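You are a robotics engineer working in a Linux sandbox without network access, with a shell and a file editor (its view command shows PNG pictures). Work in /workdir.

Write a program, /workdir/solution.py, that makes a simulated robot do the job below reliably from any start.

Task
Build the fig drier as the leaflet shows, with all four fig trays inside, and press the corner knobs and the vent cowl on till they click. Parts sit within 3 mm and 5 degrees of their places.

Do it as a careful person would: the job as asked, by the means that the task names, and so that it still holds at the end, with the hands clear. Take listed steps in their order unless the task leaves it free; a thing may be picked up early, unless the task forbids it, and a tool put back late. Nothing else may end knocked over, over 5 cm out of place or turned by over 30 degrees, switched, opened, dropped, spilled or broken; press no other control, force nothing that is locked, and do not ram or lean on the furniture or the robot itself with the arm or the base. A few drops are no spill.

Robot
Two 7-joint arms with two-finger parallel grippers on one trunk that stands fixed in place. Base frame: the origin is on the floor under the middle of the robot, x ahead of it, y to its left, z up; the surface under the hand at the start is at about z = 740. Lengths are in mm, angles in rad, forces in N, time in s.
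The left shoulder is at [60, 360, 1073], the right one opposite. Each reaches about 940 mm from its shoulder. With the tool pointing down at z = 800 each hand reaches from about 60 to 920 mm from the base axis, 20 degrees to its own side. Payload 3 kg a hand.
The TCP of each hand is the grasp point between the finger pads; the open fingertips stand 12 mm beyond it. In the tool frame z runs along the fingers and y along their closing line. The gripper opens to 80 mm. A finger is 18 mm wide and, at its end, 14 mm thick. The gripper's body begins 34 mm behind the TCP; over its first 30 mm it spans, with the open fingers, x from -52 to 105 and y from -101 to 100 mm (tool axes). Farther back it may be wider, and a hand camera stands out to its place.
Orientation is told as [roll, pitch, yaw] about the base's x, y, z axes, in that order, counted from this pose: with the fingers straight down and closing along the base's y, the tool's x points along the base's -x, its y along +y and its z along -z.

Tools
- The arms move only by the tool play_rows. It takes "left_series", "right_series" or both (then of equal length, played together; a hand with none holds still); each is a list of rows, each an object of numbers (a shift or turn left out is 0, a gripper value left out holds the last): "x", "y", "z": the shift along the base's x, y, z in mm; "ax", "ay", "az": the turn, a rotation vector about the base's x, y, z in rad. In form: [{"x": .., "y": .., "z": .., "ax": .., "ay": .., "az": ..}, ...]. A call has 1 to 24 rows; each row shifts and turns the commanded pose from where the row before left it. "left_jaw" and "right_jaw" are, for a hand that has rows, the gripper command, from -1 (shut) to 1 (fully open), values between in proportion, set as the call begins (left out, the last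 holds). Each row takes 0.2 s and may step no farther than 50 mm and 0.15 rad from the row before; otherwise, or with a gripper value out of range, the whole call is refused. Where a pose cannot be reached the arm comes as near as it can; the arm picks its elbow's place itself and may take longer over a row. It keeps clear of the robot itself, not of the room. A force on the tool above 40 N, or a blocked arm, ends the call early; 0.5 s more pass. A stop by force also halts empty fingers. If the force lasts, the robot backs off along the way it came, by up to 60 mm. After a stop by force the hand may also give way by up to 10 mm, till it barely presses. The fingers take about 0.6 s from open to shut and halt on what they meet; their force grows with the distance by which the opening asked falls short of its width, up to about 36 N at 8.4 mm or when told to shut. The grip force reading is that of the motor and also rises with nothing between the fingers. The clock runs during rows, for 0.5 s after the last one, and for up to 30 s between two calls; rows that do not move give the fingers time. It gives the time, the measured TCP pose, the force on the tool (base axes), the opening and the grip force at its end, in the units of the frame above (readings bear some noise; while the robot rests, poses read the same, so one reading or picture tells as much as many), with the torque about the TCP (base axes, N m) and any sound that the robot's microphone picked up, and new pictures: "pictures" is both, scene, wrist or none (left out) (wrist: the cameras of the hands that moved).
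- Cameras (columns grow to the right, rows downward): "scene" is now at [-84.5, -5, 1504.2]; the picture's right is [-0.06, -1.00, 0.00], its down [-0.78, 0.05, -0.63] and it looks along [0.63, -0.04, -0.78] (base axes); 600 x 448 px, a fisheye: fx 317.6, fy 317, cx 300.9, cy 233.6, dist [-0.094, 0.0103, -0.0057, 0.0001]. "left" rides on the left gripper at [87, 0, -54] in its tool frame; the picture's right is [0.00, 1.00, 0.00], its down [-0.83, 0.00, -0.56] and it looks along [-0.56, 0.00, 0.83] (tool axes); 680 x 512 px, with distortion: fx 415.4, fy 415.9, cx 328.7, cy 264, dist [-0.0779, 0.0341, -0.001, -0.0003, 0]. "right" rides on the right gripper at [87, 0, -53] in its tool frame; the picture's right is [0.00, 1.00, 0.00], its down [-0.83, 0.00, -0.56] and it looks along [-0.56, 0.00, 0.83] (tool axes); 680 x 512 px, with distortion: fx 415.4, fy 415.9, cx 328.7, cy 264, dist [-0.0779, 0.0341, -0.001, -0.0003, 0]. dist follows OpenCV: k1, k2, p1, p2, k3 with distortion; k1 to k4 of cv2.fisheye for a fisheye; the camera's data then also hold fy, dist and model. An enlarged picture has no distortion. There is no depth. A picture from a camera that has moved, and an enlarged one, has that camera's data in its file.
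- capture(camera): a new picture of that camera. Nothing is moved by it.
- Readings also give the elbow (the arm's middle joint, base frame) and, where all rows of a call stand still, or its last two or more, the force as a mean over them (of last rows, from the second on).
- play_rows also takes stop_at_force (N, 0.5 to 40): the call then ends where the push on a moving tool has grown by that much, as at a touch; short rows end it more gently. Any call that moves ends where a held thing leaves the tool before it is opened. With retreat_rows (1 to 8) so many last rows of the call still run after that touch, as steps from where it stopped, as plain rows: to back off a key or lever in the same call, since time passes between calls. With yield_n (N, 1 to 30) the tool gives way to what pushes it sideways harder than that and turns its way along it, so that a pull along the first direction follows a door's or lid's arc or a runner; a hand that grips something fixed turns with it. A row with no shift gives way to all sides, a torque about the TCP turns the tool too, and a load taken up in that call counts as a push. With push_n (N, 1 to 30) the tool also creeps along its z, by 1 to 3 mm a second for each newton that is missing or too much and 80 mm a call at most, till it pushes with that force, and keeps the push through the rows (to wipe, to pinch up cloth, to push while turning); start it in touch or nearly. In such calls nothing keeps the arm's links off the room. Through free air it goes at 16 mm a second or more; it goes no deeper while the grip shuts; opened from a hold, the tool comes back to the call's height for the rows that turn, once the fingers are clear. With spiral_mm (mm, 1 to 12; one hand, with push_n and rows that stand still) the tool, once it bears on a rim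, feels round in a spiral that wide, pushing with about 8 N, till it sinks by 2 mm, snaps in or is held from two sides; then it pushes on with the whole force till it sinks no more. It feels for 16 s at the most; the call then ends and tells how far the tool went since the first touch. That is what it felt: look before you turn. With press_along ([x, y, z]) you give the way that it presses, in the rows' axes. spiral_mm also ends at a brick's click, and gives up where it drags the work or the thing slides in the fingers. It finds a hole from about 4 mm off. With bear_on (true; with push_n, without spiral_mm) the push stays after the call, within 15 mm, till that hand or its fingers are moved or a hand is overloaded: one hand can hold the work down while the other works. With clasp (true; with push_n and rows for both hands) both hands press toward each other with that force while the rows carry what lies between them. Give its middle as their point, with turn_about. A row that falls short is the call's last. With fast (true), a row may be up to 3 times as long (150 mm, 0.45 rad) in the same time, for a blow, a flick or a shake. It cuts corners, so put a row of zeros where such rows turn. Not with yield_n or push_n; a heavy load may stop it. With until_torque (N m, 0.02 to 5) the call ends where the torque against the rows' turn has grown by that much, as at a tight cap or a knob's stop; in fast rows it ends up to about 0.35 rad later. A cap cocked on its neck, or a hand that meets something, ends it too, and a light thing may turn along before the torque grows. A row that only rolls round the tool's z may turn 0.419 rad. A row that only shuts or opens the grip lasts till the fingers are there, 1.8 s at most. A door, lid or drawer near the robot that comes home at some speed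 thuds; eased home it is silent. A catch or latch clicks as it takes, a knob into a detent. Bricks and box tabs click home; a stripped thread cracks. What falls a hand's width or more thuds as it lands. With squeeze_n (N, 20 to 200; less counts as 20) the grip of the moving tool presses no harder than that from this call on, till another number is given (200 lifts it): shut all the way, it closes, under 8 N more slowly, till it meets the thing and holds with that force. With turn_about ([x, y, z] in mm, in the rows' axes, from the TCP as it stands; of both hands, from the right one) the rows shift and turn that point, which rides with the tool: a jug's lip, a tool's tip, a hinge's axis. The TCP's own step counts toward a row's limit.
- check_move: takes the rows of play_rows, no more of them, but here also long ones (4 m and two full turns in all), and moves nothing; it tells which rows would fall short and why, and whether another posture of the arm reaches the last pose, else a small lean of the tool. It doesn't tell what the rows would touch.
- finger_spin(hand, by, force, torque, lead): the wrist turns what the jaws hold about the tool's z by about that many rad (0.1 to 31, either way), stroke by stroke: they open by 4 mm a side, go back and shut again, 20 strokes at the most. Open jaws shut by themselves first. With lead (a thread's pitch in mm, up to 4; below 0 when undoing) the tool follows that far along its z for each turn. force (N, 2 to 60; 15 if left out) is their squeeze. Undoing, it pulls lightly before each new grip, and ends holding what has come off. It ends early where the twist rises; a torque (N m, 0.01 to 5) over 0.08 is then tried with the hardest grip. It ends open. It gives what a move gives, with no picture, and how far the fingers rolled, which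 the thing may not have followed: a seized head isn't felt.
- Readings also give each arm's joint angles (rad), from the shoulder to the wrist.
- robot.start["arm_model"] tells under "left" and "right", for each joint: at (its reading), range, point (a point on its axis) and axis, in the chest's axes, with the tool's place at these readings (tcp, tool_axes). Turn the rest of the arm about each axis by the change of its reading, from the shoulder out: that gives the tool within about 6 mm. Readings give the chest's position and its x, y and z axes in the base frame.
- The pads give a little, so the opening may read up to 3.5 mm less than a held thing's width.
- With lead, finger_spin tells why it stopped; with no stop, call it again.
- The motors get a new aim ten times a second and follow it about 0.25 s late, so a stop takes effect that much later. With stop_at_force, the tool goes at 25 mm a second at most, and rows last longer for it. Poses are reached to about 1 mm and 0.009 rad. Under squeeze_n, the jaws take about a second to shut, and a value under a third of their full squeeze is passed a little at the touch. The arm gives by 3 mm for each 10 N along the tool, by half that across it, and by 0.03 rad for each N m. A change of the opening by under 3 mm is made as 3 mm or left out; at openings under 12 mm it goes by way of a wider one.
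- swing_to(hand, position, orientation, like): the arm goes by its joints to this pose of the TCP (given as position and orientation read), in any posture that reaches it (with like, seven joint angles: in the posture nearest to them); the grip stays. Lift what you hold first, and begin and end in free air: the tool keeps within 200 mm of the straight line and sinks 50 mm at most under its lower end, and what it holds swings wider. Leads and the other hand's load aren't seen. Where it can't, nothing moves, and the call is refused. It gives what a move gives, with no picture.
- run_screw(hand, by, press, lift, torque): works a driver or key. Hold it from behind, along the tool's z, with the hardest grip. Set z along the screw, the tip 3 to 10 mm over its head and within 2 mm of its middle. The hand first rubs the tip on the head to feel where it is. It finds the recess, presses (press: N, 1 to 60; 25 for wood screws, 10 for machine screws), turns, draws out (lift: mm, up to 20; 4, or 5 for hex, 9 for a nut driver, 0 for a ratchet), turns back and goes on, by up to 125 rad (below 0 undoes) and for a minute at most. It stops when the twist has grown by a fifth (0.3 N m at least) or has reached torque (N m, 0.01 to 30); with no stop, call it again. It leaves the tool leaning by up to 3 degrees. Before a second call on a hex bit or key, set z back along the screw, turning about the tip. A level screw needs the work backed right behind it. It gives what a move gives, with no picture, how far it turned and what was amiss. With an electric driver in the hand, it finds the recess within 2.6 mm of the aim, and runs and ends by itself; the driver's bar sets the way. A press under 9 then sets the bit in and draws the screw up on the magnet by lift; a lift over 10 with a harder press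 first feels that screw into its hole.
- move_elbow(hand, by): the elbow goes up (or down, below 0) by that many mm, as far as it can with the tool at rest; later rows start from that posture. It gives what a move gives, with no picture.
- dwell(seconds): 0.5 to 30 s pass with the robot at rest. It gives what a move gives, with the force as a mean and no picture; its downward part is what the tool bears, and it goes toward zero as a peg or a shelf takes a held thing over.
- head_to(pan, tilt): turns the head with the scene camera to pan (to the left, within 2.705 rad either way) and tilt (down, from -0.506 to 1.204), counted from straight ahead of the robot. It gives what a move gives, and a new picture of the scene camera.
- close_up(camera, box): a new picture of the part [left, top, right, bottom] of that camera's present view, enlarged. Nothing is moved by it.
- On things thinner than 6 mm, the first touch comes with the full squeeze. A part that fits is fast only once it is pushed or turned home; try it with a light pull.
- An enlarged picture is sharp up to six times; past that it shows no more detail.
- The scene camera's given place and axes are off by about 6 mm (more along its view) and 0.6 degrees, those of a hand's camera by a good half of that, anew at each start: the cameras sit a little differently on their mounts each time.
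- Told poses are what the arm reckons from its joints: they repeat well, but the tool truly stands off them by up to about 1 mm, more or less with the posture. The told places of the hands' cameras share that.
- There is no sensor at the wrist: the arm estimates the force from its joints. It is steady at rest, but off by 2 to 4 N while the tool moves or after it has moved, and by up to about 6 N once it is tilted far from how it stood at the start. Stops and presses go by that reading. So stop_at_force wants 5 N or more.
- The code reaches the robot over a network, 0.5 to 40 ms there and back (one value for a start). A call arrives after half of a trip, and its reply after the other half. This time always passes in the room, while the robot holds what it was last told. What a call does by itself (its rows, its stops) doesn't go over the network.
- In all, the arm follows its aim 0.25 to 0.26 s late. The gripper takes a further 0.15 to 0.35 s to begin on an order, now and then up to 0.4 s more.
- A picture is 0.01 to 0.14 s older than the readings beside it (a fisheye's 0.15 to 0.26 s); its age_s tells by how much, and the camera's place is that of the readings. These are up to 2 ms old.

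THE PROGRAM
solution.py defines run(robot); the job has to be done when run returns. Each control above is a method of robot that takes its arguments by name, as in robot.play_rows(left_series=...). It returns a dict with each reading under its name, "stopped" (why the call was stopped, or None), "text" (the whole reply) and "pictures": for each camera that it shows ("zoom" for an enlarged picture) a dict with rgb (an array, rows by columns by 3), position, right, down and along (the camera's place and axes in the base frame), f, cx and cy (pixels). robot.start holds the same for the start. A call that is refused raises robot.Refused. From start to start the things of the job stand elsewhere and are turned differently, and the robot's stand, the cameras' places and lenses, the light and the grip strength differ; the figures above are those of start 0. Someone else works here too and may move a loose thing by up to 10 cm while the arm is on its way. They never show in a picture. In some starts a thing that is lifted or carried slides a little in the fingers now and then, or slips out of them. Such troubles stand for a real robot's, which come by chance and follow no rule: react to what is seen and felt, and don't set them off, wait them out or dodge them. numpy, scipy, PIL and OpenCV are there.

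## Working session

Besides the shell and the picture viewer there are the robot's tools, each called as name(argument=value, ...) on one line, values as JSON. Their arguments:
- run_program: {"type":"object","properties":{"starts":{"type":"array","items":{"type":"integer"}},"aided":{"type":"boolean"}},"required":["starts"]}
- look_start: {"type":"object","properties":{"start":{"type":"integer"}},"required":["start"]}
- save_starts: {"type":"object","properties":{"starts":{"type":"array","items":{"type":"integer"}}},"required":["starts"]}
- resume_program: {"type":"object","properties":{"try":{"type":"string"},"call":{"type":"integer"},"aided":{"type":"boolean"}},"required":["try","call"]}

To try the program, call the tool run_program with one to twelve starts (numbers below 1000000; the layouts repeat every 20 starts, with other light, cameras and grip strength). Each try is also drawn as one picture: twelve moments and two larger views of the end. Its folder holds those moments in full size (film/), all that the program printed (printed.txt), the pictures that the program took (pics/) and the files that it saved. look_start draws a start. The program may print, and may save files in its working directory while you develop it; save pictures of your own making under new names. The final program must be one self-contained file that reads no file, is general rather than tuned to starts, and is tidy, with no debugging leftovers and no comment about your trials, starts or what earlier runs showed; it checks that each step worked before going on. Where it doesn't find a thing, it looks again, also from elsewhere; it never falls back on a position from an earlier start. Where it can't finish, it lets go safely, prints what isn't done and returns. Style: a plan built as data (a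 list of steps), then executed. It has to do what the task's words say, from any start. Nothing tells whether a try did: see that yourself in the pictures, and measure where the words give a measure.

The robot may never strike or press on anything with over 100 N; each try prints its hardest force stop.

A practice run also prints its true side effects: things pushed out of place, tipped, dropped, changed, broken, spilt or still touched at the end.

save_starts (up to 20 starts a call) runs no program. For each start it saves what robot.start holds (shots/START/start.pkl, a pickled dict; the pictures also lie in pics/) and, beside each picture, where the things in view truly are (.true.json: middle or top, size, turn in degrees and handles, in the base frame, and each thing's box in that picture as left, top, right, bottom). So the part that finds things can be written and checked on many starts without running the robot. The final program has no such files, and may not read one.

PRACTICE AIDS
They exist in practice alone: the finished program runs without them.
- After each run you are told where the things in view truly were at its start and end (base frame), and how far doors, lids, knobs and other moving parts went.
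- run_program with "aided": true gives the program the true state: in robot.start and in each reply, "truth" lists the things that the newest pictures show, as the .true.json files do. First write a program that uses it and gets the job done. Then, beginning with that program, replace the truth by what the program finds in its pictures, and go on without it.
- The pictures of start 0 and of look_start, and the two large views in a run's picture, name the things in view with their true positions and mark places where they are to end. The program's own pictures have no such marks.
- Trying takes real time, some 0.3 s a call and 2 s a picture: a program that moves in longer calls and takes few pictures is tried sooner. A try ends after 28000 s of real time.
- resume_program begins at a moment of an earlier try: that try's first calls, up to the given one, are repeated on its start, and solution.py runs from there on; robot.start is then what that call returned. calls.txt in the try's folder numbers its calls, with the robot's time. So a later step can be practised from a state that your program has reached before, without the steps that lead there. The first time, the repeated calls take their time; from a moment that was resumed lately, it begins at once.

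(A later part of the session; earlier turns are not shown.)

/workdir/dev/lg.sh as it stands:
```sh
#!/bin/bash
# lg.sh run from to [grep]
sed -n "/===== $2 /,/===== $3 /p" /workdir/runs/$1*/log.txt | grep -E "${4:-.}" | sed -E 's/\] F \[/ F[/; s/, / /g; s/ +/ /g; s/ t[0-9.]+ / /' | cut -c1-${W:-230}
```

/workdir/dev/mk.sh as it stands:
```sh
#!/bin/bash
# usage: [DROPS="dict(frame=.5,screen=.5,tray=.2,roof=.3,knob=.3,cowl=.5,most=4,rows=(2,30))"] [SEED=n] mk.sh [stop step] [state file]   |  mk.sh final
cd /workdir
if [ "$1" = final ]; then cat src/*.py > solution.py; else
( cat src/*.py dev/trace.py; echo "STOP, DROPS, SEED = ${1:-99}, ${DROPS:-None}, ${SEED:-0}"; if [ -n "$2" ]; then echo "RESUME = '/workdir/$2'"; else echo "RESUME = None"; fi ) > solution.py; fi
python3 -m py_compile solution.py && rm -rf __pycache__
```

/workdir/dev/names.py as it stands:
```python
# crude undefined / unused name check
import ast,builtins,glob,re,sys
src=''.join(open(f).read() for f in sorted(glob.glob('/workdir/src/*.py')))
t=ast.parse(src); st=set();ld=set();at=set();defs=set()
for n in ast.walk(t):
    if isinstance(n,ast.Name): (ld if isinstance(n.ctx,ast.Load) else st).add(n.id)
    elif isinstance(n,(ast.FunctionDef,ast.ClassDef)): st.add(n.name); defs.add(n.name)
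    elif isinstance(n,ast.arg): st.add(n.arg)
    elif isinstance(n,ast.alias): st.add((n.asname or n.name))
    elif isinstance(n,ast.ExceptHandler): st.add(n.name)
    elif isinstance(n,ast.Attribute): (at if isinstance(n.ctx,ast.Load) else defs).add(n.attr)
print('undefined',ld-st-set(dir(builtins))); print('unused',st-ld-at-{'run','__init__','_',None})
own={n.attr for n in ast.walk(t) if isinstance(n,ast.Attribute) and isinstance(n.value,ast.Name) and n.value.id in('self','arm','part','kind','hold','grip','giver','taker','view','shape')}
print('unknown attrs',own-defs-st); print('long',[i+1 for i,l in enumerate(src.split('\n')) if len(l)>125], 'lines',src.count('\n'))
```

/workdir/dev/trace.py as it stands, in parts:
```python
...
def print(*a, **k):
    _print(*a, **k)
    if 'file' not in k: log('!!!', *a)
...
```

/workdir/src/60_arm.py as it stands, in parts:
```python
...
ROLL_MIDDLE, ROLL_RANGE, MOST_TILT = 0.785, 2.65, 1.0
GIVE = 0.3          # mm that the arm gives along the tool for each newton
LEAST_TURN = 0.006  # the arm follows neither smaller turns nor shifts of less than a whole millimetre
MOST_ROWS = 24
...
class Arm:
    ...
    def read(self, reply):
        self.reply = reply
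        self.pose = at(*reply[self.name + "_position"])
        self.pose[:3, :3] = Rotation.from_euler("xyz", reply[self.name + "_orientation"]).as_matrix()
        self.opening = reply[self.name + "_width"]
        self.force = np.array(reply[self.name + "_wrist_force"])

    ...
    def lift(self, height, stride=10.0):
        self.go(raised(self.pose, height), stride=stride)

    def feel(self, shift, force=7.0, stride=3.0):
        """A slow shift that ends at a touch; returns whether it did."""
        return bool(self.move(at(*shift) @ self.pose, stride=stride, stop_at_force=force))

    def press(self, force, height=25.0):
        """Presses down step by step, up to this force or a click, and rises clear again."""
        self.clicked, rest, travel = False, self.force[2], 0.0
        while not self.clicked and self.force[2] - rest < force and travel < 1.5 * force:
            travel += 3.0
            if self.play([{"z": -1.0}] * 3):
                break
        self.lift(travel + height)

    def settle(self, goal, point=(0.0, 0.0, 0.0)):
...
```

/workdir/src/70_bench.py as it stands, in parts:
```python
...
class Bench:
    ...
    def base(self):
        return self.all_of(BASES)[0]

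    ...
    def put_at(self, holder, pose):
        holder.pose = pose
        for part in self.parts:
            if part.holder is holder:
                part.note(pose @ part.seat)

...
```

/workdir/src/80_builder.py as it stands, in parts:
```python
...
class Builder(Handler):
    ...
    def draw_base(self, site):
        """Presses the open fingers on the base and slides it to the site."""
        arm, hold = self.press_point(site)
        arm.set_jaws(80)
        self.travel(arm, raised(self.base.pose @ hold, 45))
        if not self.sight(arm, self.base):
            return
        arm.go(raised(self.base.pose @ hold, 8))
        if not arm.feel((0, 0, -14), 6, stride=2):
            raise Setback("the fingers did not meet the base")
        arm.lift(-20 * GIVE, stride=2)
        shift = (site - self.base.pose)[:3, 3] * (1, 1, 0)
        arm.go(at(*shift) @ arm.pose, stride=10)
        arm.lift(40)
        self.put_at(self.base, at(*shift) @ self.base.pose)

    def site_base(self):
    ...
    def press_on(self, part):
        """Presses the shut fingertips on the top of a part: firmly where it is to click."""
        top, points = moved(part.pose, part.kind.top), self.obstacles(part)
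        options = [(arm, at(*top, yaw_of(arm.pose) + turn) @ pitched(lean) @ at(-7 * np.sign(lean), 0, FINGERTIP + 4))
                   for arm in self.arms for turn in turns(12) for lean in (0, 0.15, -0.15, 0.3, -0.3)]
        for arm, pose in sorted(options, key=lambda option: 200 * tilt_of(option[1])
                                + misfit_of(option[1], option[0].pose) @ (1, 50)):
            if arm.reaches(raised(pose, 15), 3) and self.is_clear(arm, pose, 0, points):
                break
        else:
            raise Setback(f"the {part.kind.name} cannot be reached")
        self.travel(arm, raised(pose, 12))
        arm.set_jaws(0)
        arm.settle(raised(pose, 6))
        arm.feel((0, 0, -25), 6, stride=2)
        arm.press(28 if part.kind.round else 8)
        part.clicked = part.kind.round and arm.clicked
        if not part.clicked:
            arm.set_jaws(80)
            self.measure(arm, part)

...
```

resume_program(try="017_start8", call=47, aided=true)

```text
start 8: the program ran to its end; ended at 95 s after 16 calls; force stops 0; side effects: drier base is still touched; picture: runs/020_start8/film.png
truly, at the start (base frame, mm): drier base middle [802.0, -10.0, 749.0], turned -91.0 degrees; side frame middle [835.0, -186.0, 835.0], turned 90.0 degrees; side frame middle [835.0, -334.0, 835.0], turned -90.0 degrees; fly screen middle [835.0, -230.0, 815.0], turned 0.0 degrees; fly screen middle [835.0, -280.0, 815.0], turned 0.0 degrees; fig tray middle [660.0, 209.0, 749.0], turned 170.0 degrees; fig tray middle [614.0, 375.0, 749.0], turned -177.0 degrees; fig tray middle [877.0, 202.0, 749.0], turned 91.0 degrees; fig tray middle [808.0, 387.0, 749.0], turned -99.0 degrees; drier roof middle [649.0, -253.0, 752.0], turned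 -88.0 degrees; corner knob middle [715.0, -576.0, 750.0], turned -77.0 degrees; corner knob middle [524.0, -379.0, 750.0], turned -53.0 degrees; corner knob middle [564.0, -429.0, 750.0], turned 75.0 degrees; corner knob middle [831.0, -438.0, 750.0], turned 118.0 degrees; vent cowl middle [669.0, -413.0, 758.0], turned 162.0 degrees
truly, at the end (base frame, mm): drier base middle [671.0, -11.0, 749.0], turned -93.0 degrees; side frame middle [835.0, -186.0, 835.0], turned 90.0 degrees; side frame middle [835.0, -334.0, 835.0], turned -90.0 degrees; fly screen middle [835.0, -230.0, 815.0], turned 0.0 degrees; fig tray middle [660.0, 209.0, 749.0], turned 170.0 degrees; fig tray middle [614.0, 375.0, 749.0], turned -177.0 degrees; fig tray middle [877.0, 202.0, 749.0], turned 91.0 degrees; fig tray middle [808.0, 387.0, 749.0], turned -99.0 degrees; drier roof middle [649.0, -253.0, 752.0], turned -88.0 degrees; vent cowl middle [669.0, -413.0, 758.0], turned 162.0 degrees
[759.5, -25.8, 770.9] [5.4, 0.0, 8.2] [-0.08, -0.24, -0.1] None [801.0, -10.0] -91.0
[749.0, -25.3, 770.8] [5.0, 0.6, 7.5] [-0.02, -0.22, -0.08] None [799.0, -10.0] -91.0
[739.4, -24.8, 770.8] [5.7, 0.5, 7.2] [0.05, -0.26, -0.12] None [789.0, -9.0] -91.0
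[730.0, -25.6, 770.8] [4.2, -1.1, 9.2] [0.12, -0.27, 0.07] None [780.0, -10.0] -92.0
[719.8, -25.2, 770.7] [5.9, -0.4, 9.0] [0.17, -0.23, 0.14] None [770.0, -10.0] -92.0
[709.5, -26.0, 770.7] [3.4, -0.7, 7.5] [-0.01, -0.34, 0.09] None [767.0, -11.0] -92.0
[700.5, -25.1, 770.7] [3.8, 0.3, 9.0] [-0.02, -0.42, 0.03] None [758.0, -10.0] -92.0
[690.0, -25.6, 770.6] [3.3, 0.3, 8.2] [0.03, -0.37, -0.02] None [748.0, -10.0] -92.0
[681.0, -25.0, 770.8] [5.7, 0.6, 10.2] [0.0, -0.27, -0.04] None [739.0, -10.0] -93.0
[670.9, -25.4, 770.8] [4.8, 2.1, 10.8] [-0.06, -0.33, 0.15] None [729.0, -10.0] -93.0
[660.9, -25.5, 770.7] [5.4, 1.0, 8.5] [0.11, -0.21, 0.07] None [720.0, -11.0] -93.0
[651.2, -25.3, 770.7] [4.1, -0.6, 10.1] [0.03, -0.08, 0.13] None [710.0, -11.0] -93.0
[641.2, -25.4, 770.8] [4.0, -0.6, 8.2] [0.06, -0.27, -0.03] None [700.0, -11.0] -93.0
[631.0, -25.3, 770.5] [4.8, 0.9, 9.8] [-0.1, -0.17, -0.02] None [690.0, -11.0] -93.0
[622.1, -25.6, 770.7] [4.8, -1.1, 10.0] [0.04, -0.22, 0.06] None [681.0, -11.0] -93.0
[612.2, -25.2, 770.7] [5.4, -0.7, 10.5] [0.04, -0.15, 0.01] None [671.0, -11.0] -93.0
```

```bash
cd /workdir && cat > solution.py <<'E'
import numpy as np
def run(robot):
    def go(rows, **k):
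        r = robot.play_rows(right_series=rows, pictures="wrist", **k)
        t = [t for t in r.get("truth") or [] if t["name"] == "drier base"]
        print(r["right_position"], r["right_wrist_force"], r["stopped"] and r["stopped"][:20], t and t[0]["centre"][:2], t and t[0]["yaw"])
    go([{"z": -2.5}]*2)
    for way in (-1, 1, -1, 1):
        for i in range(2):
            go([{"x": way*4.9, "y": 0.0}]*16, stop_at_force=22)
E
```

```text
(no output)
```

resume_program(try="017_start8", call=47, aided=true)

```text
start 8: the program ran to its end; ended at 109 s after 9 calls; force stops 1, the hardest at 40 N; side effects: none; picture: runs/021_start8/film.png
truly, at the start (base frame, mm): drier base middle [802.0, -10.0, 749.0], turned -91.0 degrees; side frame middle [835.0, -186.0, 835.0], turned 90.0 degrees; side frame middle [835.0, -334.0, 835.0], turned -90.0 degrees; fly screen middle [835.0, -230.0, 815.0], turned 0.0 degrees; fly screen middle [835.0, -280.0, 815.0], turned 0.0 degrees; fig tray middle [660.0, 209.0, 749.0], turned 170.0 degrees; fig tray middle [614.0, 375.0, 749.0], turned -177.0 degrees; fig tray middle [877.0, 202.0, 749.0], turned 91.0 degrees; fig tray middle [808.0, 387.0, 749.0], turned -99.0 degrees; drier roof middle [649.0, -253.0, 752.0], turned -88.0 degrees; corner knob middle [715.0, -576.0, 750.0], turned -77.0 degrees; corner knob middle [524.0, -379.0, 750.0], turned -53.0 degrees; corner knob middle [564.0, -429.0, 750.0], turned 75.0 degrees; corner knob middle [831.0, -438.0, 750.0], turned 118.0 degrees; vent cowl middle [669.0, -413.0, 758.0], turned 162.0 degrees
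truly, at the end (base frame, mm): drier base middle [658.0, -8.0, 749.0], turned -91.0 degrees; side frame middle [835.0, -186.0, 835.0], turned 90.0 degrees; side frame middle [835.0, -334.0, 835.0], turned -90.0 degrees; fly screen middle [835.0, -230.0, 815.0], turned 0.0 degrees; fig tray middle [660.0, 209.0, 749.0], turned 170.0 degrees; fig tray middle [614.0, 375.0, 749.0], turned -177.0 degrees; fig tray middle [877.0, 202.0, 749.0], turned 91.0 degrees; fig tray middle [808.0, 387.0, 749.0], turned -99.0 degrees; drier roof middle [649.0, -253.0, 752.0], turned -88.0 degrees; vent cowl middle [669.0, -413.0, 758.0], turned 162.0 degrees
[766.6, -25.7, 770.6] [-9.1, -3.6, 19.7] None [802.0, -10.0] -91.0
[692.5, -24.1, 770.7] [7.5, 1.3, 14.5] None [729.0, -8.0] -91.0
[614.4, -24.0, 770.7] [6.7, 2.1, 19.2] None [651.0, -8.0] -91.0
[614.1, -23.9, 770.7] [-3.0, -0.8, 1.1] stopped in row 3 (ri [655.0, -8.0] -91.0
[625.0, -24.2, 770.7] [-0.8, -0.4, 0.6] stopped in row 4 (ri [656.0, -8.0] -91.0
[546.3, -23.9, 770.8] [-1.0, -1.1, -1.0] None [656.0, -8.0] -91.0
[467.9, -23.5, 770.1] [1.0, -0.5, -0.6] None [656.0, -8.0] -91.0
[545.5, -23.7, 770.7] [-0.2, -1.1, -1.0] None [657.0, -8.0] -91.0
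[624.0, -23.5, 770.6] [0.2, -0.6, -0.9] None [658.0, -8.0] -91.0
```

```bash
cd /workdir && python3 - <<'E'
def sub(p,*pairs):
    s=open(p).read()
    for a,b in pairs:
        assert s.count(a)==1,(p,a,s.count(a))
        s=s.replace(a,b)
    open(p,'w').write(s)
sub('src/60_arm.py',("GIVE = 0.3          # mm that the arm gives along the tool for each newton\n",""),
('''    def press(self, force, height=25.0):
        """Presses down step by step, up to this force or a click, and rises clear again."""''','''    def press(self, force):
        """Presses down step by step, up to this force or a click; returns by how much the aim was lowered."""'''),
("        self.lift(travel + height)\n","        return travel\n"))
sub('src/80_builder.py',('''        arm.lift(-20 * GIVE, stride=2)
        shift = (site - self.base.pose)[:3, 3] * (1, 1, 0)
        arm.go(at(*shift) @ arm.pose, stride=10)
        arm.lift(40)
        self.put_at(self.base, at(*shift) @ self.base.pose)
''','''        depth, start = arm.press(15), arm.pose
        arm.feel((site - self.base.pose)[:3, 3] * (1, 1, 0), 20, stride=5)
        arm.lift(depth + 30)
        self.put_at(self.base, at(*(arm.pose - start)[:2, 3]) @ self.base.pose)
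'''),
("        arm.press(28 if part.kind.round else 8)\n","        arm.lift(arm.press(28 if part.kind.round else 8) + 25)\n"))
E
cat > dev/sub.py <<'E'
def sub(p,*pairs):
    p='/workdir/'+p;s=open(p).read()
    for a,b in pairs:
        assert s.count(a)==1,(p,a,s.count(a))
        s=s.replace(a,b)
    open(p,'w').write(s)
def between(p,a,b,new):
    p='/workdir/'+p;s=open(p).read();assert s.count(a)==1,(a,s.count(a));i=s.index(a);j=s.index(b,i) if b else len(s)
    open(p,'w').write(s[:i]+new+s[j:])
E
python3 dev/names.py; dev/mk.sh 99
```

```text
undefined set()
unused set()
unknown attrs set()
long [1175, 1644] lines 1966
```

run_program(starts=[2,9,10,11,12,13], aided=true)

```text
start 2: the program ran to its end; ended at 632 s after 458 calls; force stops 0; side effects: none; picture: runs/022_start2/film.png
truly, at the start (base frame, mm): drier base middle [748.0, -75.0, 749.0], turned 2.0 degrees; side frame middle [835.0, -236.0, 835.0], turned 90.0 degrees; side frame middle [835.0, -384.0, 835.0], turned -90.0 degrees; fly screen middle [835.0, -280.0, 815.0], turned 0.0 degrees; fly screen middle [835.0, -330.0, 815.0], turned 0.0 degrees; fig tray middle [606.0, 149.0, 749.0], turned 96.0 degrees; fig tray middle [649.0, 458.0, 749.0], turned 0.0 degrees; fig tray middle [834.0, 125.0, 749.0], turned -86.0 degrees; fig tray middle [824.0, 348.0, 749.0], turned 23.0 degrees; drier roof middle [641.0, -288.0, 752.0], turned -89.0 degrees; corner knob middle [564.0, -513.0, 750.0], turned -105.0 degrees; corner knob middle [523.0, -193.0, 750.0], turned -57.0 degrees; corner knob middle [799.0, -498.0, 750.0], turned 96.0 degrees; corner knob middle [556.0, -430.0, 750.0], turned 45.0 degrees; vent cowl middle [800.0, -574.0, 758.0], turned -63.0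 degrees
truly, at the end (base frame, mm): drier base middle [706.0, -74.0, 749.0], turned 2.0 degrees; side frame middle [629.0, -77.0, 831.0], turned -178.0 degrees; side frame middle [783.0, -71.0, 831.0], turned 2.0 degrees; fly screen middle [704.0, -7.0, 828.0], turned 2.0 degrees; fig tray middle [708.0, -75.0, 783.0], turned -177.0 degrees; fig tray middle [706.0, -74.0, 847.0], turned 2.0 degrees; fig tray middle [707.0, -76.0, 879.0], turned -178.0 degrees; fig tray middle [706.0, -74.0, 815.0], turned 2.0 degrees; drier roof middle [707.0, -74.0, 912.0], turned 3.0 degrees; corner knob middle [621.0, -10.0, 918.0], turned -48.0 degrees; corner knob middle [787.0, -3.0, 918.0], turned -37.0 degrees; corner knob middle [663.0, -233.0, 751.0], turned 66.0 degrees; corner knob middle [793.0, -138.0, 918.0], turned 91.0 degrees; vent cowl middle [800.0, -574.0, 758.0], turned -63.0 degrees
press corner knob 3 on till it clicks: the corner knob slipped out of the fingers
press corner knob 4 on till it clicks: no corner knob can be reached
press corner knob 4 on till it clicks: no corner knob can be reached
press corner knob 4 on till it clicks: no corner knob can be reached
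press corner knob 4 on till it clicks: no corner knob can be reached
press corner knob 4 on till it clicks: no corner knob can be reached
press corner knob 4 on till it clicks: no corner knob can be reached
FAILED at 17 press corner knob 4 on till it clicks

start 9: the program ran to its end; ended at 86 s after 52 calls; force stops 0; side effects: none; picture: runs/022_start9/film.png
truly, at the start (base frame, mm): drier base middle [865.0, -41.0, 749.0], turned -1.0 degrees; side frame middle [835.0, -186.0, 835.0], turned 90.0 degrees; side frame middle [835.0, -334.0, 835.0], turned -90.0 degrees; fly screen middle [835.0, -230.0, 815.0], turned 0.0 degrees; fly screen middle [835.0, -280.0, 815.0], turned 0.0 degrees; fig tray middle [586.0, 148.0, 749.0], turned 83.0 degrees; fig tray middle [623.0, 350.0, 749.0], turned -122.0 degrees; fig tray middle [827.0, 189.0, 749.0], turned -112.0 degrees; fig tray middle [836.0, 372.0, 749.0], turned -83.0 degrees; drier roof middle [648.0, -199.0, 752.0], turned -91.0 degrees; corner knob middle [708.0, -422.0, 750.0], turned 74.0 degrees; corner knob middle [629.0, -331.0, 750.0], turned -73.0 degrees; corner knob middle [688.0, -534.0, 750.0], turned -91.0 degrees; corner knob middle [667.0, -376.0, 750.0], turned -45.0 degrees; vent cowl middle [891.0, -473.0, 758.0], turned 64.0 degrees
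truly, at the end (base frame, mm): drier base middle [865.0, -41.0, 749.0], turned -1.0 degrees; side frame middle [835.0, -186.0, 835.0], turned 90.0 degrees; side frame middle [835.0, -334.0, 835.0], turned -90.0 degrees; fly screen middle [835.0, -230.0, 815.0], turned 0.0 degrees; fly screen middle [835.0, -280.0, 815.0], turned 0.0 degrees; fig tray middle [586.0, 148.0, 749.0], turned 83.0 degrees; fig tray middle [623.0, 350.0, 749.0], turned -122.0 degrees; fig tray middle [827.0, 189.0, 749.0], turned -112.0 degrees; fig tray middle [836.0, 372.0, 749.0], turned -83.0 degrees; drier roof middle [648.0, -199.0, 752.0], turned -91.0 degrees
draw the base within reach: there is no room to build the drier
draw the base within reach: there is no room to build the drier
draw the base within reach: there is no room to build the drier
draw the base within reach: there is no room to build the drier
draw the base within reach: there is no room to build the drier
draw the base within reach: there is no room to build the drier
FAILED at 4 draw the base within reach

start 10: the program ran to its end; ended at 1862 s after 1168 calls; force stops 0; side effects: none; picture: runs/022_start10/film.png
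truly, at the start (base frame, mm): drier base middle [791.0, 110.0, 749.0], turned -4.0 degrees; side frame middle [835.0, -86.0, 835.0], turned 90.0 degrees; side frame middle [835.0, -234.0, 835.0], turned -90.0 degrees; fly screen middle [835.0, -130.0, 815.0], turned 0.0 degrees; fly screen middle [835.0, -180.0, 815.0], turned 0.0 degrees; fig tray middle [628.0, 323.0, 749.0], turned -26.0 degrees; fig tray middle [611.0, 510.0, 749.0], turned 104.0 degrees; fig tray middle [844.0, 341.0, 749.0], turned -87.0 degrees; fig tray middle [824.0, 537.0, 749.0], turned -57.0 degrees; drier roof middle [634.0, -170.0, 752.0], turned -87.0 degrees; corner knob middle [637.0, -347.0, 750.0], turned -68.0 degrees; corner knob middle [828.0, -332.0, 750.0], turned 22.0 degrees; corner knob middle [781.0, -335.0, 750.0], turned -162.0 degrees; corner knob middle [671.0, -401.0, 750.0], turned -142.0 degrees; vent cowl middle [828.0, -399.0, 758.0], turned -22.0 degrees
truly, at the end (base frame, mm): drier base middle [641.0, 58.0, 749.0], turned -5.0 degrees; side frame middle [564.0, 64.0, 831.0], turned 175.0 degrees; side frame middle [718.0, 51.0, 831.0], turned -5.0 degrees; fly screen middle [835.0, -130.0, 815.0], turned 0.0 degrees; fly screen middle [835.0, -180.0, 815.0], turned 0.0 degrees; fig tray middle [628.0, 323.0, 749.0], turned -26.0 degrees; fig tray middle [611.0, 510.0, 749.0], turned 104.0 degrees; fig tray middle [844.0, 341.0, 749.0], turned -87.0 degrees; fig tray middle [824.0, 537.0, 749.0], turned -57.0 degrees; drier roof middle [634.0, -170.0, 752.0], turned -87.0 degrees; corner knob middle [828.0, -332.0, 750.0], turned 22.0 degrees; corner knob middle [781.0, -335.0, 750.0], turned -162.0 degrees; vent cowl middle [828.0, -399.0, 758.0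], turned -22.0 degrees
peg side frame 2 into the base: the side frame slipped out of the fingers
peg side frame 2 into the base: a side frame is nowhere to be seen
peg side frame 2 into the base: a side frame is nowhere to be seen
peg side frame 2 into the base: a side frame is nowhere to be seen
peg side frame 2 into the base: a side frame is nowhere to be seen
peg side frame 2 into the base: a side frame is nowhere to be seen
FAILED at 6 peg side frame 2 into the base

start 11: the program ran to its end; ended at 680 s after 496 calls; force stops 0; side effects: none; picture: runs/022_start11/film.png
truly, at the start (base frame, mm): drier base middle [779.0, 99.0, 749.0], turned -87.0 degrees; side frame middle [835.0, -86.0, 835.0], turned 90.0 degrees; side frame middle [835.0, -234.0, 835.0], turned -90.0 degrees; fly screen middle [835.0, -130.0, 815.0], turned 0.0 degrees; fly screen middle [835.0, -180.0, 815.0], turned 0.0 degrees; fig tray middle [625.0, 357.0, 749.0], turned -124.0 degrees; fig tray middle [626.0, 550.0, 749.0], turned -26.0 degrees; fig tray middle [853.0, 328.0, 749.0], turned 137.0 degrees; fig tray middle [854.0, 595.0, 749.0], turned 119.0 degrees; drier roof middle [650.0, -148.0, 752.0], turned -88.0 degrees; corner knob middle [927.0, -348.0, 750.0], turned 116.0 degrees; corner knob middle [762.0, -334.0, 750.0], turned -147.0 degrees; corner knob middle [626.0, -442.0, 750.0], turned -136.0 degrees; corner knob middle [625.0, -369.0, 750.0], turned -58.0 degrees; vent cowl middle [564.0, -327.0, 758.0], turned -55.0 degrees
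truly, at the end (base frame, mm): drier base middle [614.0, 78.0, 749.0], turned -87.0 degrees; side frame middle [618.0, 1.0, 831.0], turned -87.0 degrees; side frame middle [609.0, 156.0, 831.0], turned 93.0 degrees; fly screen middle [546.0, 75.0, 828.0], turned 93.0 degrees; fly screen middle [681.0, 82.0, 828.0], turned 93.0 degrees; fig tray middle [616.0, 80.0, 783.0], turned 93.0 degrees; fig tray middle [616.0, 79.0, 847.0], turned -87.0 degrees; fig tray middle [615.0, 79.0, 815.0], turned 93.0 degrees; fig tray middle [615.0, 79.0, 879.0], turned 93.0 degrees; drier roof middle [614.0, 78.0, 912.0], turned -87.0 degrees; corner knob middle [541.0, 158.0, 918.0], turned -107.0 degrees; corner knob middle [550.0, -9.0, 918.0], turned -100.0 degrees; corner knob middle [677.0, 166.0, 918.0], turned -27.0 degrees; vent cowl middle [614.0, 78.0, 932.0], turned -24.0 degrees
press corner knob 4 on till it clicks: the corner knob is not where it was
built

start 12: the program ran to its end; ended at 604 s after 426 calls; force stops 0; side effects: none; picture: runs/022_start12/film.png
truly, at the start (base frame, mm): drier base middle [792.0, -1.0, 749.0], turned -91.0 degrees; side frame middle [835.0, -186.0, 835.0], turned 90.0 degrees; side frame middle [835.0, -334.0, 835.0], turned -90.0 degrees; fly screen middle [835.0, -230.0, 815.0], turned 0.0 degrees; fly screen middle [835.0, -280.0, 815.0], turned 0.0 degrees; fig tray middle [671.0, 240.0, 749.0], turned -93.0 degrees; fig tray middle [646.0, 429.0, 749.0], turned 153.0 degrees; fig tray middle [594.0, -31.0, 749.0], turned -84.0 degrees; fig tray middle [825.0, 415.0, 749.0], turned 99.0 degrees; drier roof middle [625.0, -243.0, 752.0], turned -94.0 degrees; corner knob middle [601.0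, -389.0, 750.0], turned 172.0 degrees; corner knob middle [764.0, -563.0, 750.0], turned 121.0 degrees; corner knob middle [742.0, -394.0, 750.0], turned 171.0 degrees; vent cowl middle [772.0, -484.0, 758.0], turned 130.0 degrees
truly, at the end (base frame, mm): drier base middle [643.0, 0.0, 749.0], turned -91.0 degrees; side frame middle [643.0, 77.0, 831.0], turned 89.0 degrees; side frame middle [642.0, -77.0, 831.0], turned -91.0 degrees; fly screen middle [575.0, 0.0, 828.0], turned 89.0 degrees; fly screen middle [710.0, -1.0, 828.0], turned 90.0 degrees; fig tray middle [645.0, -1.0, 783.0], turned -90.0 degrees; fig tray middle [645.0, 0.0, 815.0], turned 90.0 degrees; fig tray middle [644.0, 0.0, 879.0], turned -90.0 degrees; fig tray middle [645.0, 1.0, 847.0], turned 90.0 degrees; drier roof middle [643.0, 0.0, 912.0], turned -91.0 degrees; corner knob middle [855.0, -142.0, 750.0], turned -80.0 degrees; corner knob middle [575.0, 84.0, 918.0], turned -145.0 degrees; corner knob middle [574.0, -83.0, 918.0], turned 170.0 degrees; corner knob middle [711.0, 83.0, 918.0], turned -179.0 degrees; vent cowl middle [772.0, -484.0, 758.0], turned 130.0 degrees
press corner knob 4 on till it clicks: no corner knob can be reached
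press corner knob 4 on till it clicks: no corner knob can be reached
press corner knob 4 on till it clicks: no corner knob can be reached
press corner knob 4 on till it clicks: no corner knob can be reached
press corner knob 4 on till it clicks: no corner knob can be reached
press corner knob 4 on till it clicks: no corner knob can be reached
FAILED at 17 press corner knob 4 on till it clicks

start 13: the program ran to its end; ended at 1451 s after 837 calls; force stops 1, the hardest at 40 N; side effects: none; picture: runs/022_start13/film.png
truly, at the start (base frame, mm): drier base middle [767.0, 49.0, 749.0], turned -86.0 degrees; side frame middle [835.0, -136.0, 835.0], turned 90.0 degrees; side frame middle [835.0, -284.0, 835.0], turned -90.0 degrees; fly screen middle [835.0, -180.0, 815.0], turned 0.0 degrees; fly screen middle [835.0, -230.0, 815.0], turned 0.0 degrees; fig tray middle [605.0, 268.0, 749.0], turned -80.0 degrees; fig tray middle [589.0, 481.0, 749.0], turned 91.0 degrees; fig tray middle [790.0, 266.0, 749.0], turned -83.0 degrees; fig tray middle [778.0, 494.0, 749.0], turned -59.0 degrees; drier roof middle [636.0, -235.0, 752.0], turned -91.0 degrees; corner knob middle [773.0, -377.0, 750.0], turned 41.0 degrees; corner knob middle [627.0, -5.0, 750.0], turned -96.0 degrees; corner knob middle [713.0, -489.0, 750.0], turned 144.0 degrees; corner knob middle [615.0, -486.0, 750.0], turned 115.0 degrees; vent cowl middle [652.0, -390.0, 758.0], turned -135.0 degrees
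truly, at the end (base frame, mm): drier base middle [721.0, 36.0, 749.0], turned -87.0 degrees; side frame middle [835.0, -136.0, 835.0], turned 90.0 degrees; side frame middle [835.0, -284.0, 835.0], turned -90.0 degrees; fly screen middle [835.0, -180.0, 815.0], turned 0.0 degrees; fly screen middle [835.0, -230.0, 815.0], turned 0.0 degrees; fig tray middle [605.0, 268.0, 749.0], turned -80.0 degrees; fig tray middle [589.0, 481.0, 749.0], turned 91.0 degrees; fig tray middle [790.0, 266.0, 749.0], turned -83.0 degrees; fig tray middle [778.0, 494.0, 749.0], turned -59.0 degrees; drier roof middle [636.0, -235.0, 752.0], turned -91.0 degrees; corner knob middle [830.0, -363.0, 750.0], turned -50.0 degrees
draw the base within reach: the base is not within reach
draw the base within reach: the base is not within reach
draw the base within reach: the base is not within reach
draw the base within reach: the base is not within reach
draw the base within reach: the base is not within reach
draw the base within reach: the base is not within reach
FAILED at 4 draw the base within reach
```

```bash
cd /workdir && dev/lg.sh 022_start13 3 5 'part|!!!|fit|grip|STOP stop|draw_base|press' | cut -c1-190 | head -70
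```

```text
35 ===== 3 take stock of the parts 58s
40 fit candidates<calibrate_head ROOF q=0.88 [639.4 -236.8 738.9 -0.1 -0.1 89.3] d [-0.1 -1.0 -0.2 -0.1 -0.0 -0.0] true [636.0 -235.0] z740.0 yaw-91.0 tilt0
40 fit candidates<calibrate_head TRAY q=0.79 [589.7 477.2 737.9 -0.0 0.1 90.7] d [1.1 -3.3 -1.2 0.1 0.1 0.1] true [589.0 481.0] z740.0 yaw91.0 tilt0
40 part drier roof [ 636.54 -233.22 738.43 89.02] true [636.0 -235.0] z740.0 yaw-91.0 tilt0
40 part drier base [768.22 50.18 738.55 94.12] true [767.0 49.0] z740.0 yaw-86.0 tilt0
40 part rack [ 837.67 -204.45 736.16 89.96] 
40 part side frame [ 837.61 -289.95 758.16 89.96] true [835.0 -284.0] z748.0 yaw-90.0 tilt0
40 part side frame [ 837.72 -128.95 758.16 -90.04] true [835.0 -136.0] z748.0 yaw90.0 tilt0
40 part fly screen [ 837.65 -229.45 741.16 89.96] true [835.0 -230.0] z745.0 yaw0.0 tilt0
40 part fly screen [ 837.68 -179.45 741.16 89.96] true [835.0 -180.0] z745.0 yaw0.0 tilt0
40 part fig tray [791.19 267.42 739.26 96.59] true [790.0 266.0] z740.0 yaw-83.0 tilt0
40 part fig tray [780.72 496.01 739.36 121.19] true [778.0 494.0] z740.0 yaw-59.0 tilt0
40 part fig tray [606.75 269.02 739.1 99.91] true [605.0 268.0] z740.0 yaw-80.0 tilt0
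40 part fig tray [591.31 482.7 738.69 90.5 ] true [589.0 481.0] z740.0 yaw91.0 tilt0
40 part corner knob [ 771.89 -374.38 739.03 156.21] true [773.0 -377.0] z740.0 yaw41.0 tilt0
40 part corner knob [ 613.39 -482.59 739.04 145.13] true [615.0 -486.0] z740.0 yaw115.0 tilt0
40 part corner knob [ 711.85 -485.88 739.03 148.42] true [713.0 -489.0] z740.0 yaw144.0 tilt0
40 part corner knob [627.33 -4.42 739.06 179.57] true [627.0 -5.0] z740.0 yaw-96.0 tilt0
40 part vent cowl [ 646.16 -385.26 739.14 152.18] true [652.0 -390.0] z740.0 yaw-135.0 tilt0
42 fit candidates<visit BASE q=0.89 [768.0 49.7 740.6 -0.0 0.0 94.1] d [0.2 1.2 1.5 -0.0 0.0 -0.4] true [767.0 49.0] z740.0 yaw-86.0 tilt0
45 fit candidates<visit KNOB q=0.56 [626.8 -4.1 738.9 0.0 -0.0 -150.3] d [0.4 0.4 -0.2 0.0 0.0 0.0] true [627.0 -5.0] z740.0 yaw-96.0 tilt0
47 grip right corner knob 20 tilt 0.00
48 fit sight<close_on KNOB q=0.74 [627.2 -3.6 738.0 -0.0 -0.0 29.6] d [0.6 0.2 -0.9 -0.0 -0.0 0.0] true [627.0 -5.0] z740.0 yaw-96.0 tilt0
62 fit candidates<visit BASE q=0.88 [768.5 50.0 740.8 -0.1 0.0 94.1] d [-0.6 0.6 1.7 -0.0 0.1 -0.7] true [767.0 49.0] z740.0 yaw-86.0 tilt0
64 fit sight<draw_base BASE q=0.94 [767.6 50.1 741.2 -0.1 0.0 94.1] d [0.1 0.8 0.5 -0.0 0.1 -0.0] true [767.0 49.0] z740.0 yaw-86.0 tilt0
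65 draw_base<site_base l 1 [ -1.9 0.1 -38.6] -> [753.8 55.8 780.4] [0.001 0.0 -0.41 F[-1.3 0.7 -0.7] w 80.0 
66 feel<draw_base l 7 [ 0. 0. -14.] -> [753.7 56.8 770.8] [-0.001 0.002 -0.41 F[-1.2 0.9 -2.1] w 80.0 STOP touch row 7 
67 press<draw_base l 3 [ 0. 0. -3.] -> [754.1 56.5 770.7] [-0.001 0.0 -0.41 F[-3.1 1.8 3.1] w 80.0 
68 press<draw_base l 3 [ 0. 0. -3.] -> [754.1 56.5 770.7] [-0.001 -0.002 -0.41 F[-3.6 2.8 8.1] w 80.0 
69 press<draw_base l 3 [ 0. 0. -3.] -> [754.2 56.4 770.7] [-0.001 -0.002 -0.41 F[-6.4 3.9 13.6] w 80.0 
70 feel<draw_base l 24 [-115.8 -24.9 0. ] -> [745.6 54.8 770.7] [0.0 -0.007 -0.409 F[-1.1 0.8 -0.2] w 80.0 STOP touch row 4 
71 draw_base<site_base l 4 [ 0. 0. 39.] -> [746.1 54.7 810.1] [0.0 -0.009 -0.409 F[-0.7 0.1 -1.9] w 80.0 
73 fit candidates<visit BASE q=0.88 [768.0 49.8 740.8 -0.0 -0.0 94.1] d [0.5 1.2 1.7 -0.0 0.0 -0.4] true [767.0 49.0] z740.0 yaw-86.0 tilt0
75 fit sight<draw_base BASE q=0.94 [767.4 50.3 740.9 -0.0 0.0 94.1] d [0.5 0.6 0.1 0.0 0.1 -0.0] true [767.0 49.0] z740.0 yaw-86.0 tilt0
76 draw_base<site_base l 1 [ -1.1 0.9 -36.9] -> [752.9 56.3 779.2] [0.0 -0.003 -0.417 F[-1.5 2.2 -3.6] w 80.0 
77 feel<draw_base l 7 [ 0. 0. -14.] -> [753.6 56.6 770.6] [0.0 -0.003 -0.417 F[-2.1 2.1 2.3] w 80.0 STOP touch row 7 
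78 press<draw_base l 3 [ 0. 0. -3.] -> [754.0 56.4 770.5] [0.0 -0.005 -0.417 F[-1.7 2.0 3.7] w 80.0 
79 press<draw_base l 3 [ 0. 0. -3.] -> [754.4 56.1 770.6] [0.0 -0.005 -0.417 F[-1.9 2.5 8.5] w 80.0 
80 press<draw_base l 3 [ 0. 0. -3.] -> [754.4 56.1 770.6] [0.0 -0.005 -0.417 F[-4.8 3.9 13.8] w 80.0 
81 press<draw_base l 3 [ 0. 0. -3.] -> [754.6 56.0 770.6] [0.0 -0.005 -0.417 F[-7.2 4.8 19.1] w 80.0 
82 feel<draw_base l 24 [-115.6 -25.2 0. ] -> [754.2 55.6 770.8] [0.0 -0.014 -0.417 F[-0.5 0.2 -1.5] w 80.0 STOP touch row 3 
83 draw_base<site_base l 5 [ 0. 0. 42.] -> [753.6 55.5 812.2] [0.0 -0.014 -0.415 F[-1.6 -0.4 -1.4] w 80.0 
85 fit candidates<visit BASE q=0.88 [767.5 49.8 740.8 -0.0 0.0 94.1] d [-0.5 1.3 1.7 -0.0 0.0 0.1] true [766.0 49.0] z740.0 yaw-86.0 tilt0
87 fit sight<draw_base BASE q=0.93 [767.1 49.8 741.5 -0.1 0.0 94.1] d [0.1 0.4 0.7 -0.0 0.1 -0.1] true [766.0 49.0] z740.0 yaw-86.0 tilt0
88 draw_base<site_base l 1 [ -0.8 0.1 -36.4] -> [753.1 55.7 781.0] [0.0 0.002 -0.412 F[-2.7 0.2 -0.2] w 80.0 
89 feel<draw_base l 7 [ 0. 0. -14.] -> [753.3 56.5 770.8] [0.002 0.003 -0.412 F[-2.5 -0.8 -1.1] w 80.0 STOP touch row 7 
90 press<draw_base l 3 [ 0. 0. -3.] -> [753.6 56.3 770.7] [0.0 0.0 -0.412 F[-1.8 -0.2 3.6] w 80.0 
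91 press<draw_base l 3 [ 0. 0. -3.] -> [753.6 56.3 770.7] [0.0 0.0 -0.412 F[-5.2 1.5 9.3] w 80.0 
92 press<draw_base l 3 [ 0. 0. -3.] -> [753.7 56.2 770.7] [0.0 -0.002 -0.412 F[-7.8 2.7 14.6] w 80.0 
93 feel<draw_base l 24 [-115.3 -24.9 0. ] -> [751.3 55.3 770.6] [0.0 -0.005 -0.41 F[-1.7 0.3 -0.9] w 80.0 STOP touch row 3 
94 draw_base<site_base l 4 [ 0. 0. 39.] -> [750.5 54.9 810.1] [0.0 -0.007 -0.41 F[-1.2 0.1 -2.1] w 80.0 
96 fit candidates<visit BASE q=0.86 [767.3 49.6 740.6 -0.1 -0.0 94.1] d [0.0 0.8 1.6 -0.1 0.1 -0.6] true [766.0 49.0] z740.0 yaw-86.0 tilt0
98 fit sight<draw_base BASE q=0.94 [766.8 50.0 741.1 -0.1 0.0 94.1] d [0.4 0.5 0.4 -0.0 0.1 -0.0] true [766.0 49.0] z740.0 yaw-86.0 tilt0
99 draw_base<site_base l 1 [ -1.1 1. -36.5] -> [753.0 55.8 779.7] [-0.002 -0.001 -0.41 F[-0.7 2.1 -1.6] w 80.0 
100 feel<draw_base l 7 [ 0. 0. -14.] -> [753.0 56.1 770.6] [-0.002 -0.001 -0.41 F[-1.1 0.6 -1.0] w 80.0 STOP touch row 7 
101 press<draw_base l 3 [ 0. 0. -3.] -> [753.5 56.0 770.5] [0.0 -0.001 -0.41 F[-2.7 1.0 4.4] w 80.0 
102 press<draw_base l 3 [ 0. 0. -3.] -> [753.5 56.0 770.5] [0.0 -0.003 -0.41 F[-3.1 1.9 8.7] w 80.0 
103 press<draw_base l 3 [ 0. 0. -3.] -> [753.5 56.0 770.5] [0.0 -0.003 -0.41 F[-5.5 3.0 13.9] w 80.0 
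104 press<draw_base l 3 [ 0. 0. -3.] -> [754.0 55.8 770.5] [0.0 -0.003 -0.41 F[-7.8 4.0 19.4] w 80.0 
105 feel<draw_base l 24 [-115.1 -25.1 0. ] -> [750.2 55.6 770.9] [0.002 -0.01 -0.407 F[-1.4 1.2 -0.3] w 80.0 STOP touch row 4 
106 draw_base<site_base l 5 [ 0. 0. 42.] -> [750.5 55.1 812.1] [0.0 -0.012 -0.409 F[0.1 0.3 -1.7] w 80.0 
108 fit candidates<visit BASE q=0.88 [766.8 49.6 740.3 -0.1 0.0 94.1] d [-0.5 0.5 1.2 -0.0 0.0 -0.7] true [766.0 49.0] z740.0 yaw-86.0 tilt0
110 fit sight<draw_base BASE q=0.94 [766.3 50.1 741.0 -0.0 0.0 94.1] d [0.6 0.5 0.7 0.0 0.1 0.0] true [766.0 49.0] z740.0 yaw-86.0 tilt0
111 draw_base<site_base l 1 [ -0.1 0.8 -36.1] -> [753.4 56.2 779.4] [0.0 0.002 -0.415 F[1.3 0.8 -2.2] w 80.0 
112 feel<draw_base l 7 [ 0. 0. -14.] -> [753.2 55.8 770.7] [0.0 0.002 -0.415 F[0.4 0.4 -1.1] w 80.0 STOP touch row 7 
113 press<draw_base l 3 [ 0. 0. -3.] -> [753.7 56.4 770.5] [0.0 0.0 -0.415 F[-1.0 0.9 4.4] w 80.0 
114 press<draw_base l 3 [ 0. 0. -3.] -> [753.7 56.4 770.5] [0.0 -0.002 -0.415 F[-2.1 2.2 8.8] w 80.0 
115 press<draw_base l 3 [ 0. 0. -3.] -> [753.8 56.4 770.5] [0.0 -0.002 -0.415 F[-4.6 3.5 13.9] w 80.0 
116 feel<draw_base l 24 [-114.7 -25.3 0. ] -> [745.7 52.9 770.8] [0.0 -0.005 -0.415 F[-0.3 -0.3 -1.1] w 80.0 STOP touch row 4 
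117 draw_base<site_base l 4 [ 0. 0. 39.] -> [745.4 53.6 809.7] [0.0 -0.007 -0.415 F[-0.7 0.9 -2.1] w 80.0 
```

```bash
cd /workdir && dev/lg.sh 022_start10 6 7 '!!!|fit|adj|views|grip|engage|stand_in' | cut -c1-200 | head -24; ls runs/022_start10/*.pkl | wc -l; dev/lg.sh 022_start12 3 4 'knob' | cut -c1-150; dev/lg.sh 022_start12 17 18 '!!!|fit|views' | cut -c1-200 | head; dev/lg.sh 022_start2 16 18 '!!!|views' | cut -c1-200 | head -5;  dev/lg.sh 022_start11 17 18 '!!!|fit|views' | cut -c1-200 | head
```

```text
84 grip right side frame 3 tilt 0.00
85 fit sight<close_on FRAME q=0.91 [836.0 -80.3 762.1 0.1 -0.0 -90.3] d [-0.9 -0.4 1.4 0.2 0.2 0.0] true [835.0 -86.0] z748.0 yaw90.0 tilt0
92 !!! peg side frame 2 into the base: the side frame slipped out of the fingers
96 set_jaws<views_around r 2 [0. 0. 0.] -> [480.1 -193.3 1212.3] [0.001 -0.452 1.0 F[0.9 1.8 2.3] w 79.8 
110 views recover 7 from call 92 [565.5 64.8 789.9]
111 travel<views_around l 2 [-11.5 -5.9 44.9] -> [673.3 101.8 1107.5] [0.0 -0.197 -2.801 F[-0.7 0.3 -0.7] w 80.0 
125 views inspect 7 from call 110 [553.6 59.0 835.6]
125 !!! inspect side frame False q [33.3 27.0 26.0 25.5] mid [558.6 63.9 831.0] tilt 6 true [564.0 64.0] z744.0 yaw175.0 tilt0 16s
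142 views inspect 7 from call 125 [546.8 64.9 827.5]
142 !!! inspect side frame False q [28.2 28.2 25.3 24.3] mid [554.9 63.5 832.9] tilt 172 true [564.0 64.0] z744.0 yaw175.0 tilt0 21s
150 views recover 4 from call 142 [725.0 180.0 789.9]
167 views inspect 7 from call 150 [555.9 83.3 834.3]
167 !!! inspect side frame False q [24.8 24.7 23.5 22.0] mid [562.7 80.8 834.0] tilt 173 true [564.0 64.0] z744.0 yaw175.0 tilt0 20s
183 views inspect 7 from call 167 [557.3 66.8 831.6]
183 !!! inspect side frame False q [23.5 23.4 23.3 22.9] mid [558.3 81.2 830.5] tilt 88 true [564.0 64.0] z744.0 yaw175.0 tilt0 18s
198 views inspect 7 from call 183 [545.7 18.2 830.4]
198 !!! inspect side frame False q [19.1 18.8 18.4 18.0] mid [552.6 10.4 833.3] tilt 171 true [564.0 64.0] z744.0 yaw175.0 tilt0 16s
206 views recover 4 from call 198 [725.0 -180.0 789.9]
222 views inspect 7 from call 206 [556.5 5.0 838.7]
222 !!! inspect side frame False q [19.2 18.6 18.0 17.9] mid [561.4 4.9 836.1] tilt 87 true [564.0 64.0] z744.0 yaw175.0 tilt0 20s
223 travel<views_around l 1 [20.5 2.8 21.3] -> [697.0 50.1 1132.6] [0.005 -0.201 -2.801 F[-0.2 -0.8 -1.1] w 80.0 
237 views inspect 7 from call 222 [577.0 7.6 860.3]
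237 !!! inspect side frame False q [19.1 18.4 17.9 17.7] mid [576.9 6.6 859.3] tilt 167 true [564.0 64.0] z744.0 yaw175.0 tilt0 18s
238 travel<views_around r 1 [ 2.7 6. -32.6] -> [699.9 -29.8 1101.0] [0.005 -0.199 2.797 F[0.5 -0.4 0.7] w 79.8 
106
40 part corner knob [ 602.5 -388.25 739.82 150.08] true [601.0 -389.0] z740.0 yaw172.0 tilt0
40 part corner knob [ 743.31 -393.61 739.85 154.16] true [742.0 -394.0] z740.0 yaw171.0 tilt0
40 part corner knob [ 764.6 -562.81 739.85 146.08] true [764.0 -563.0] z740.0 yaw121.0 tilt0
40 part corner knob [ 856.19 -141.98 739.85 171.16] true [742.0 -394.0] z740.0 yaw171.0 tilt0
426 !!! press corner knob 4 on till it clicks: no corner knob can be reached
426 !!! press corner knob 4 on till it clicks: no corner knob can be reached
426 !!! press corner knob 4 on till it clicks: no corner knob can be reached
426 !!! press corner knob 4 on till it clicks: no corner knob can be reached
426 !!! press corner knob 4 on till it clicks: no corner knob can be reached
426 !!! press corner knob 4 on till it clicks: no corner knob can be reached
426 !!! FAILED at 17 press corner knob 4 on till it clicks
391 !!! press corner knob 3 on till it clicks: the corner knob slipped out of the fingers
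392 set_jaws<views_around r 2 [0. 0. 0.] -> [700.4 -234.9 943.7] [-0.009 0.0 0.187 F[-1.5 -0.8 0.0] w 80.0 
402 views recover 5 from call 391 [700.4 -234.7 789.6]
418 views inspect 7 from call 402 [661.2 -232.6 749.4]
418 !!! inspect corner knob True q [58.1 56.6 53.8 44.1] mid [663.1 -232.9 750.7] tilt 90 true [663.0 -233.0] z735.0 yaw66.0 tilt90 25s
419 fit candidates<visit KNOB q=0.48 [926.2 -346.5 740.3 -0.0 0.0 176.0] d [0.6 -0.2 -0.2 0.0 0.0 0.0] true [927.0 -348.0] z740.0 yaw116.0 tilt0
422 fit sight<close_on KNOB q=0.12 [926.4 -350.3 740.4 0.0 -0.0 -3.8] d [0.5 -3.8 0.1 0.0 -0.0 -0.0] true [877.0 -313.0] z740.0 yaw120.0 tilt0
423 !!! press corner knob 4 on till it clicks: the corner knob is not where it was
429 fit candidates<visit KNOB q=0.54 [868.6 -306.4 740.4 0.0 -0.0 -163.1] d [1.2 -0.5 -0.1 0.0 0.0 0.0] true [870.0 -308.0] z740.0 yaw121.0 tilt0
431 fit candidates<visit KNOB q=0.47 [869.7 -306.1 740.3 -0.0 -0.0 -168.8] d [0.9 -0.1 -0.1 0.0 -0.0 0.0] true [870.0 -308.0] z740.0 yaw121.0 tilt0
434 fit sight<close_on KNOB q=0.80 [870.3 -306.3 741.1 0.0 -0.0 11.2] d [0.6 -0.3 0.7 0.0 -0.0 -0.0] true [870.0 -308.0] z740.0 yaw121.0 tilt0
```

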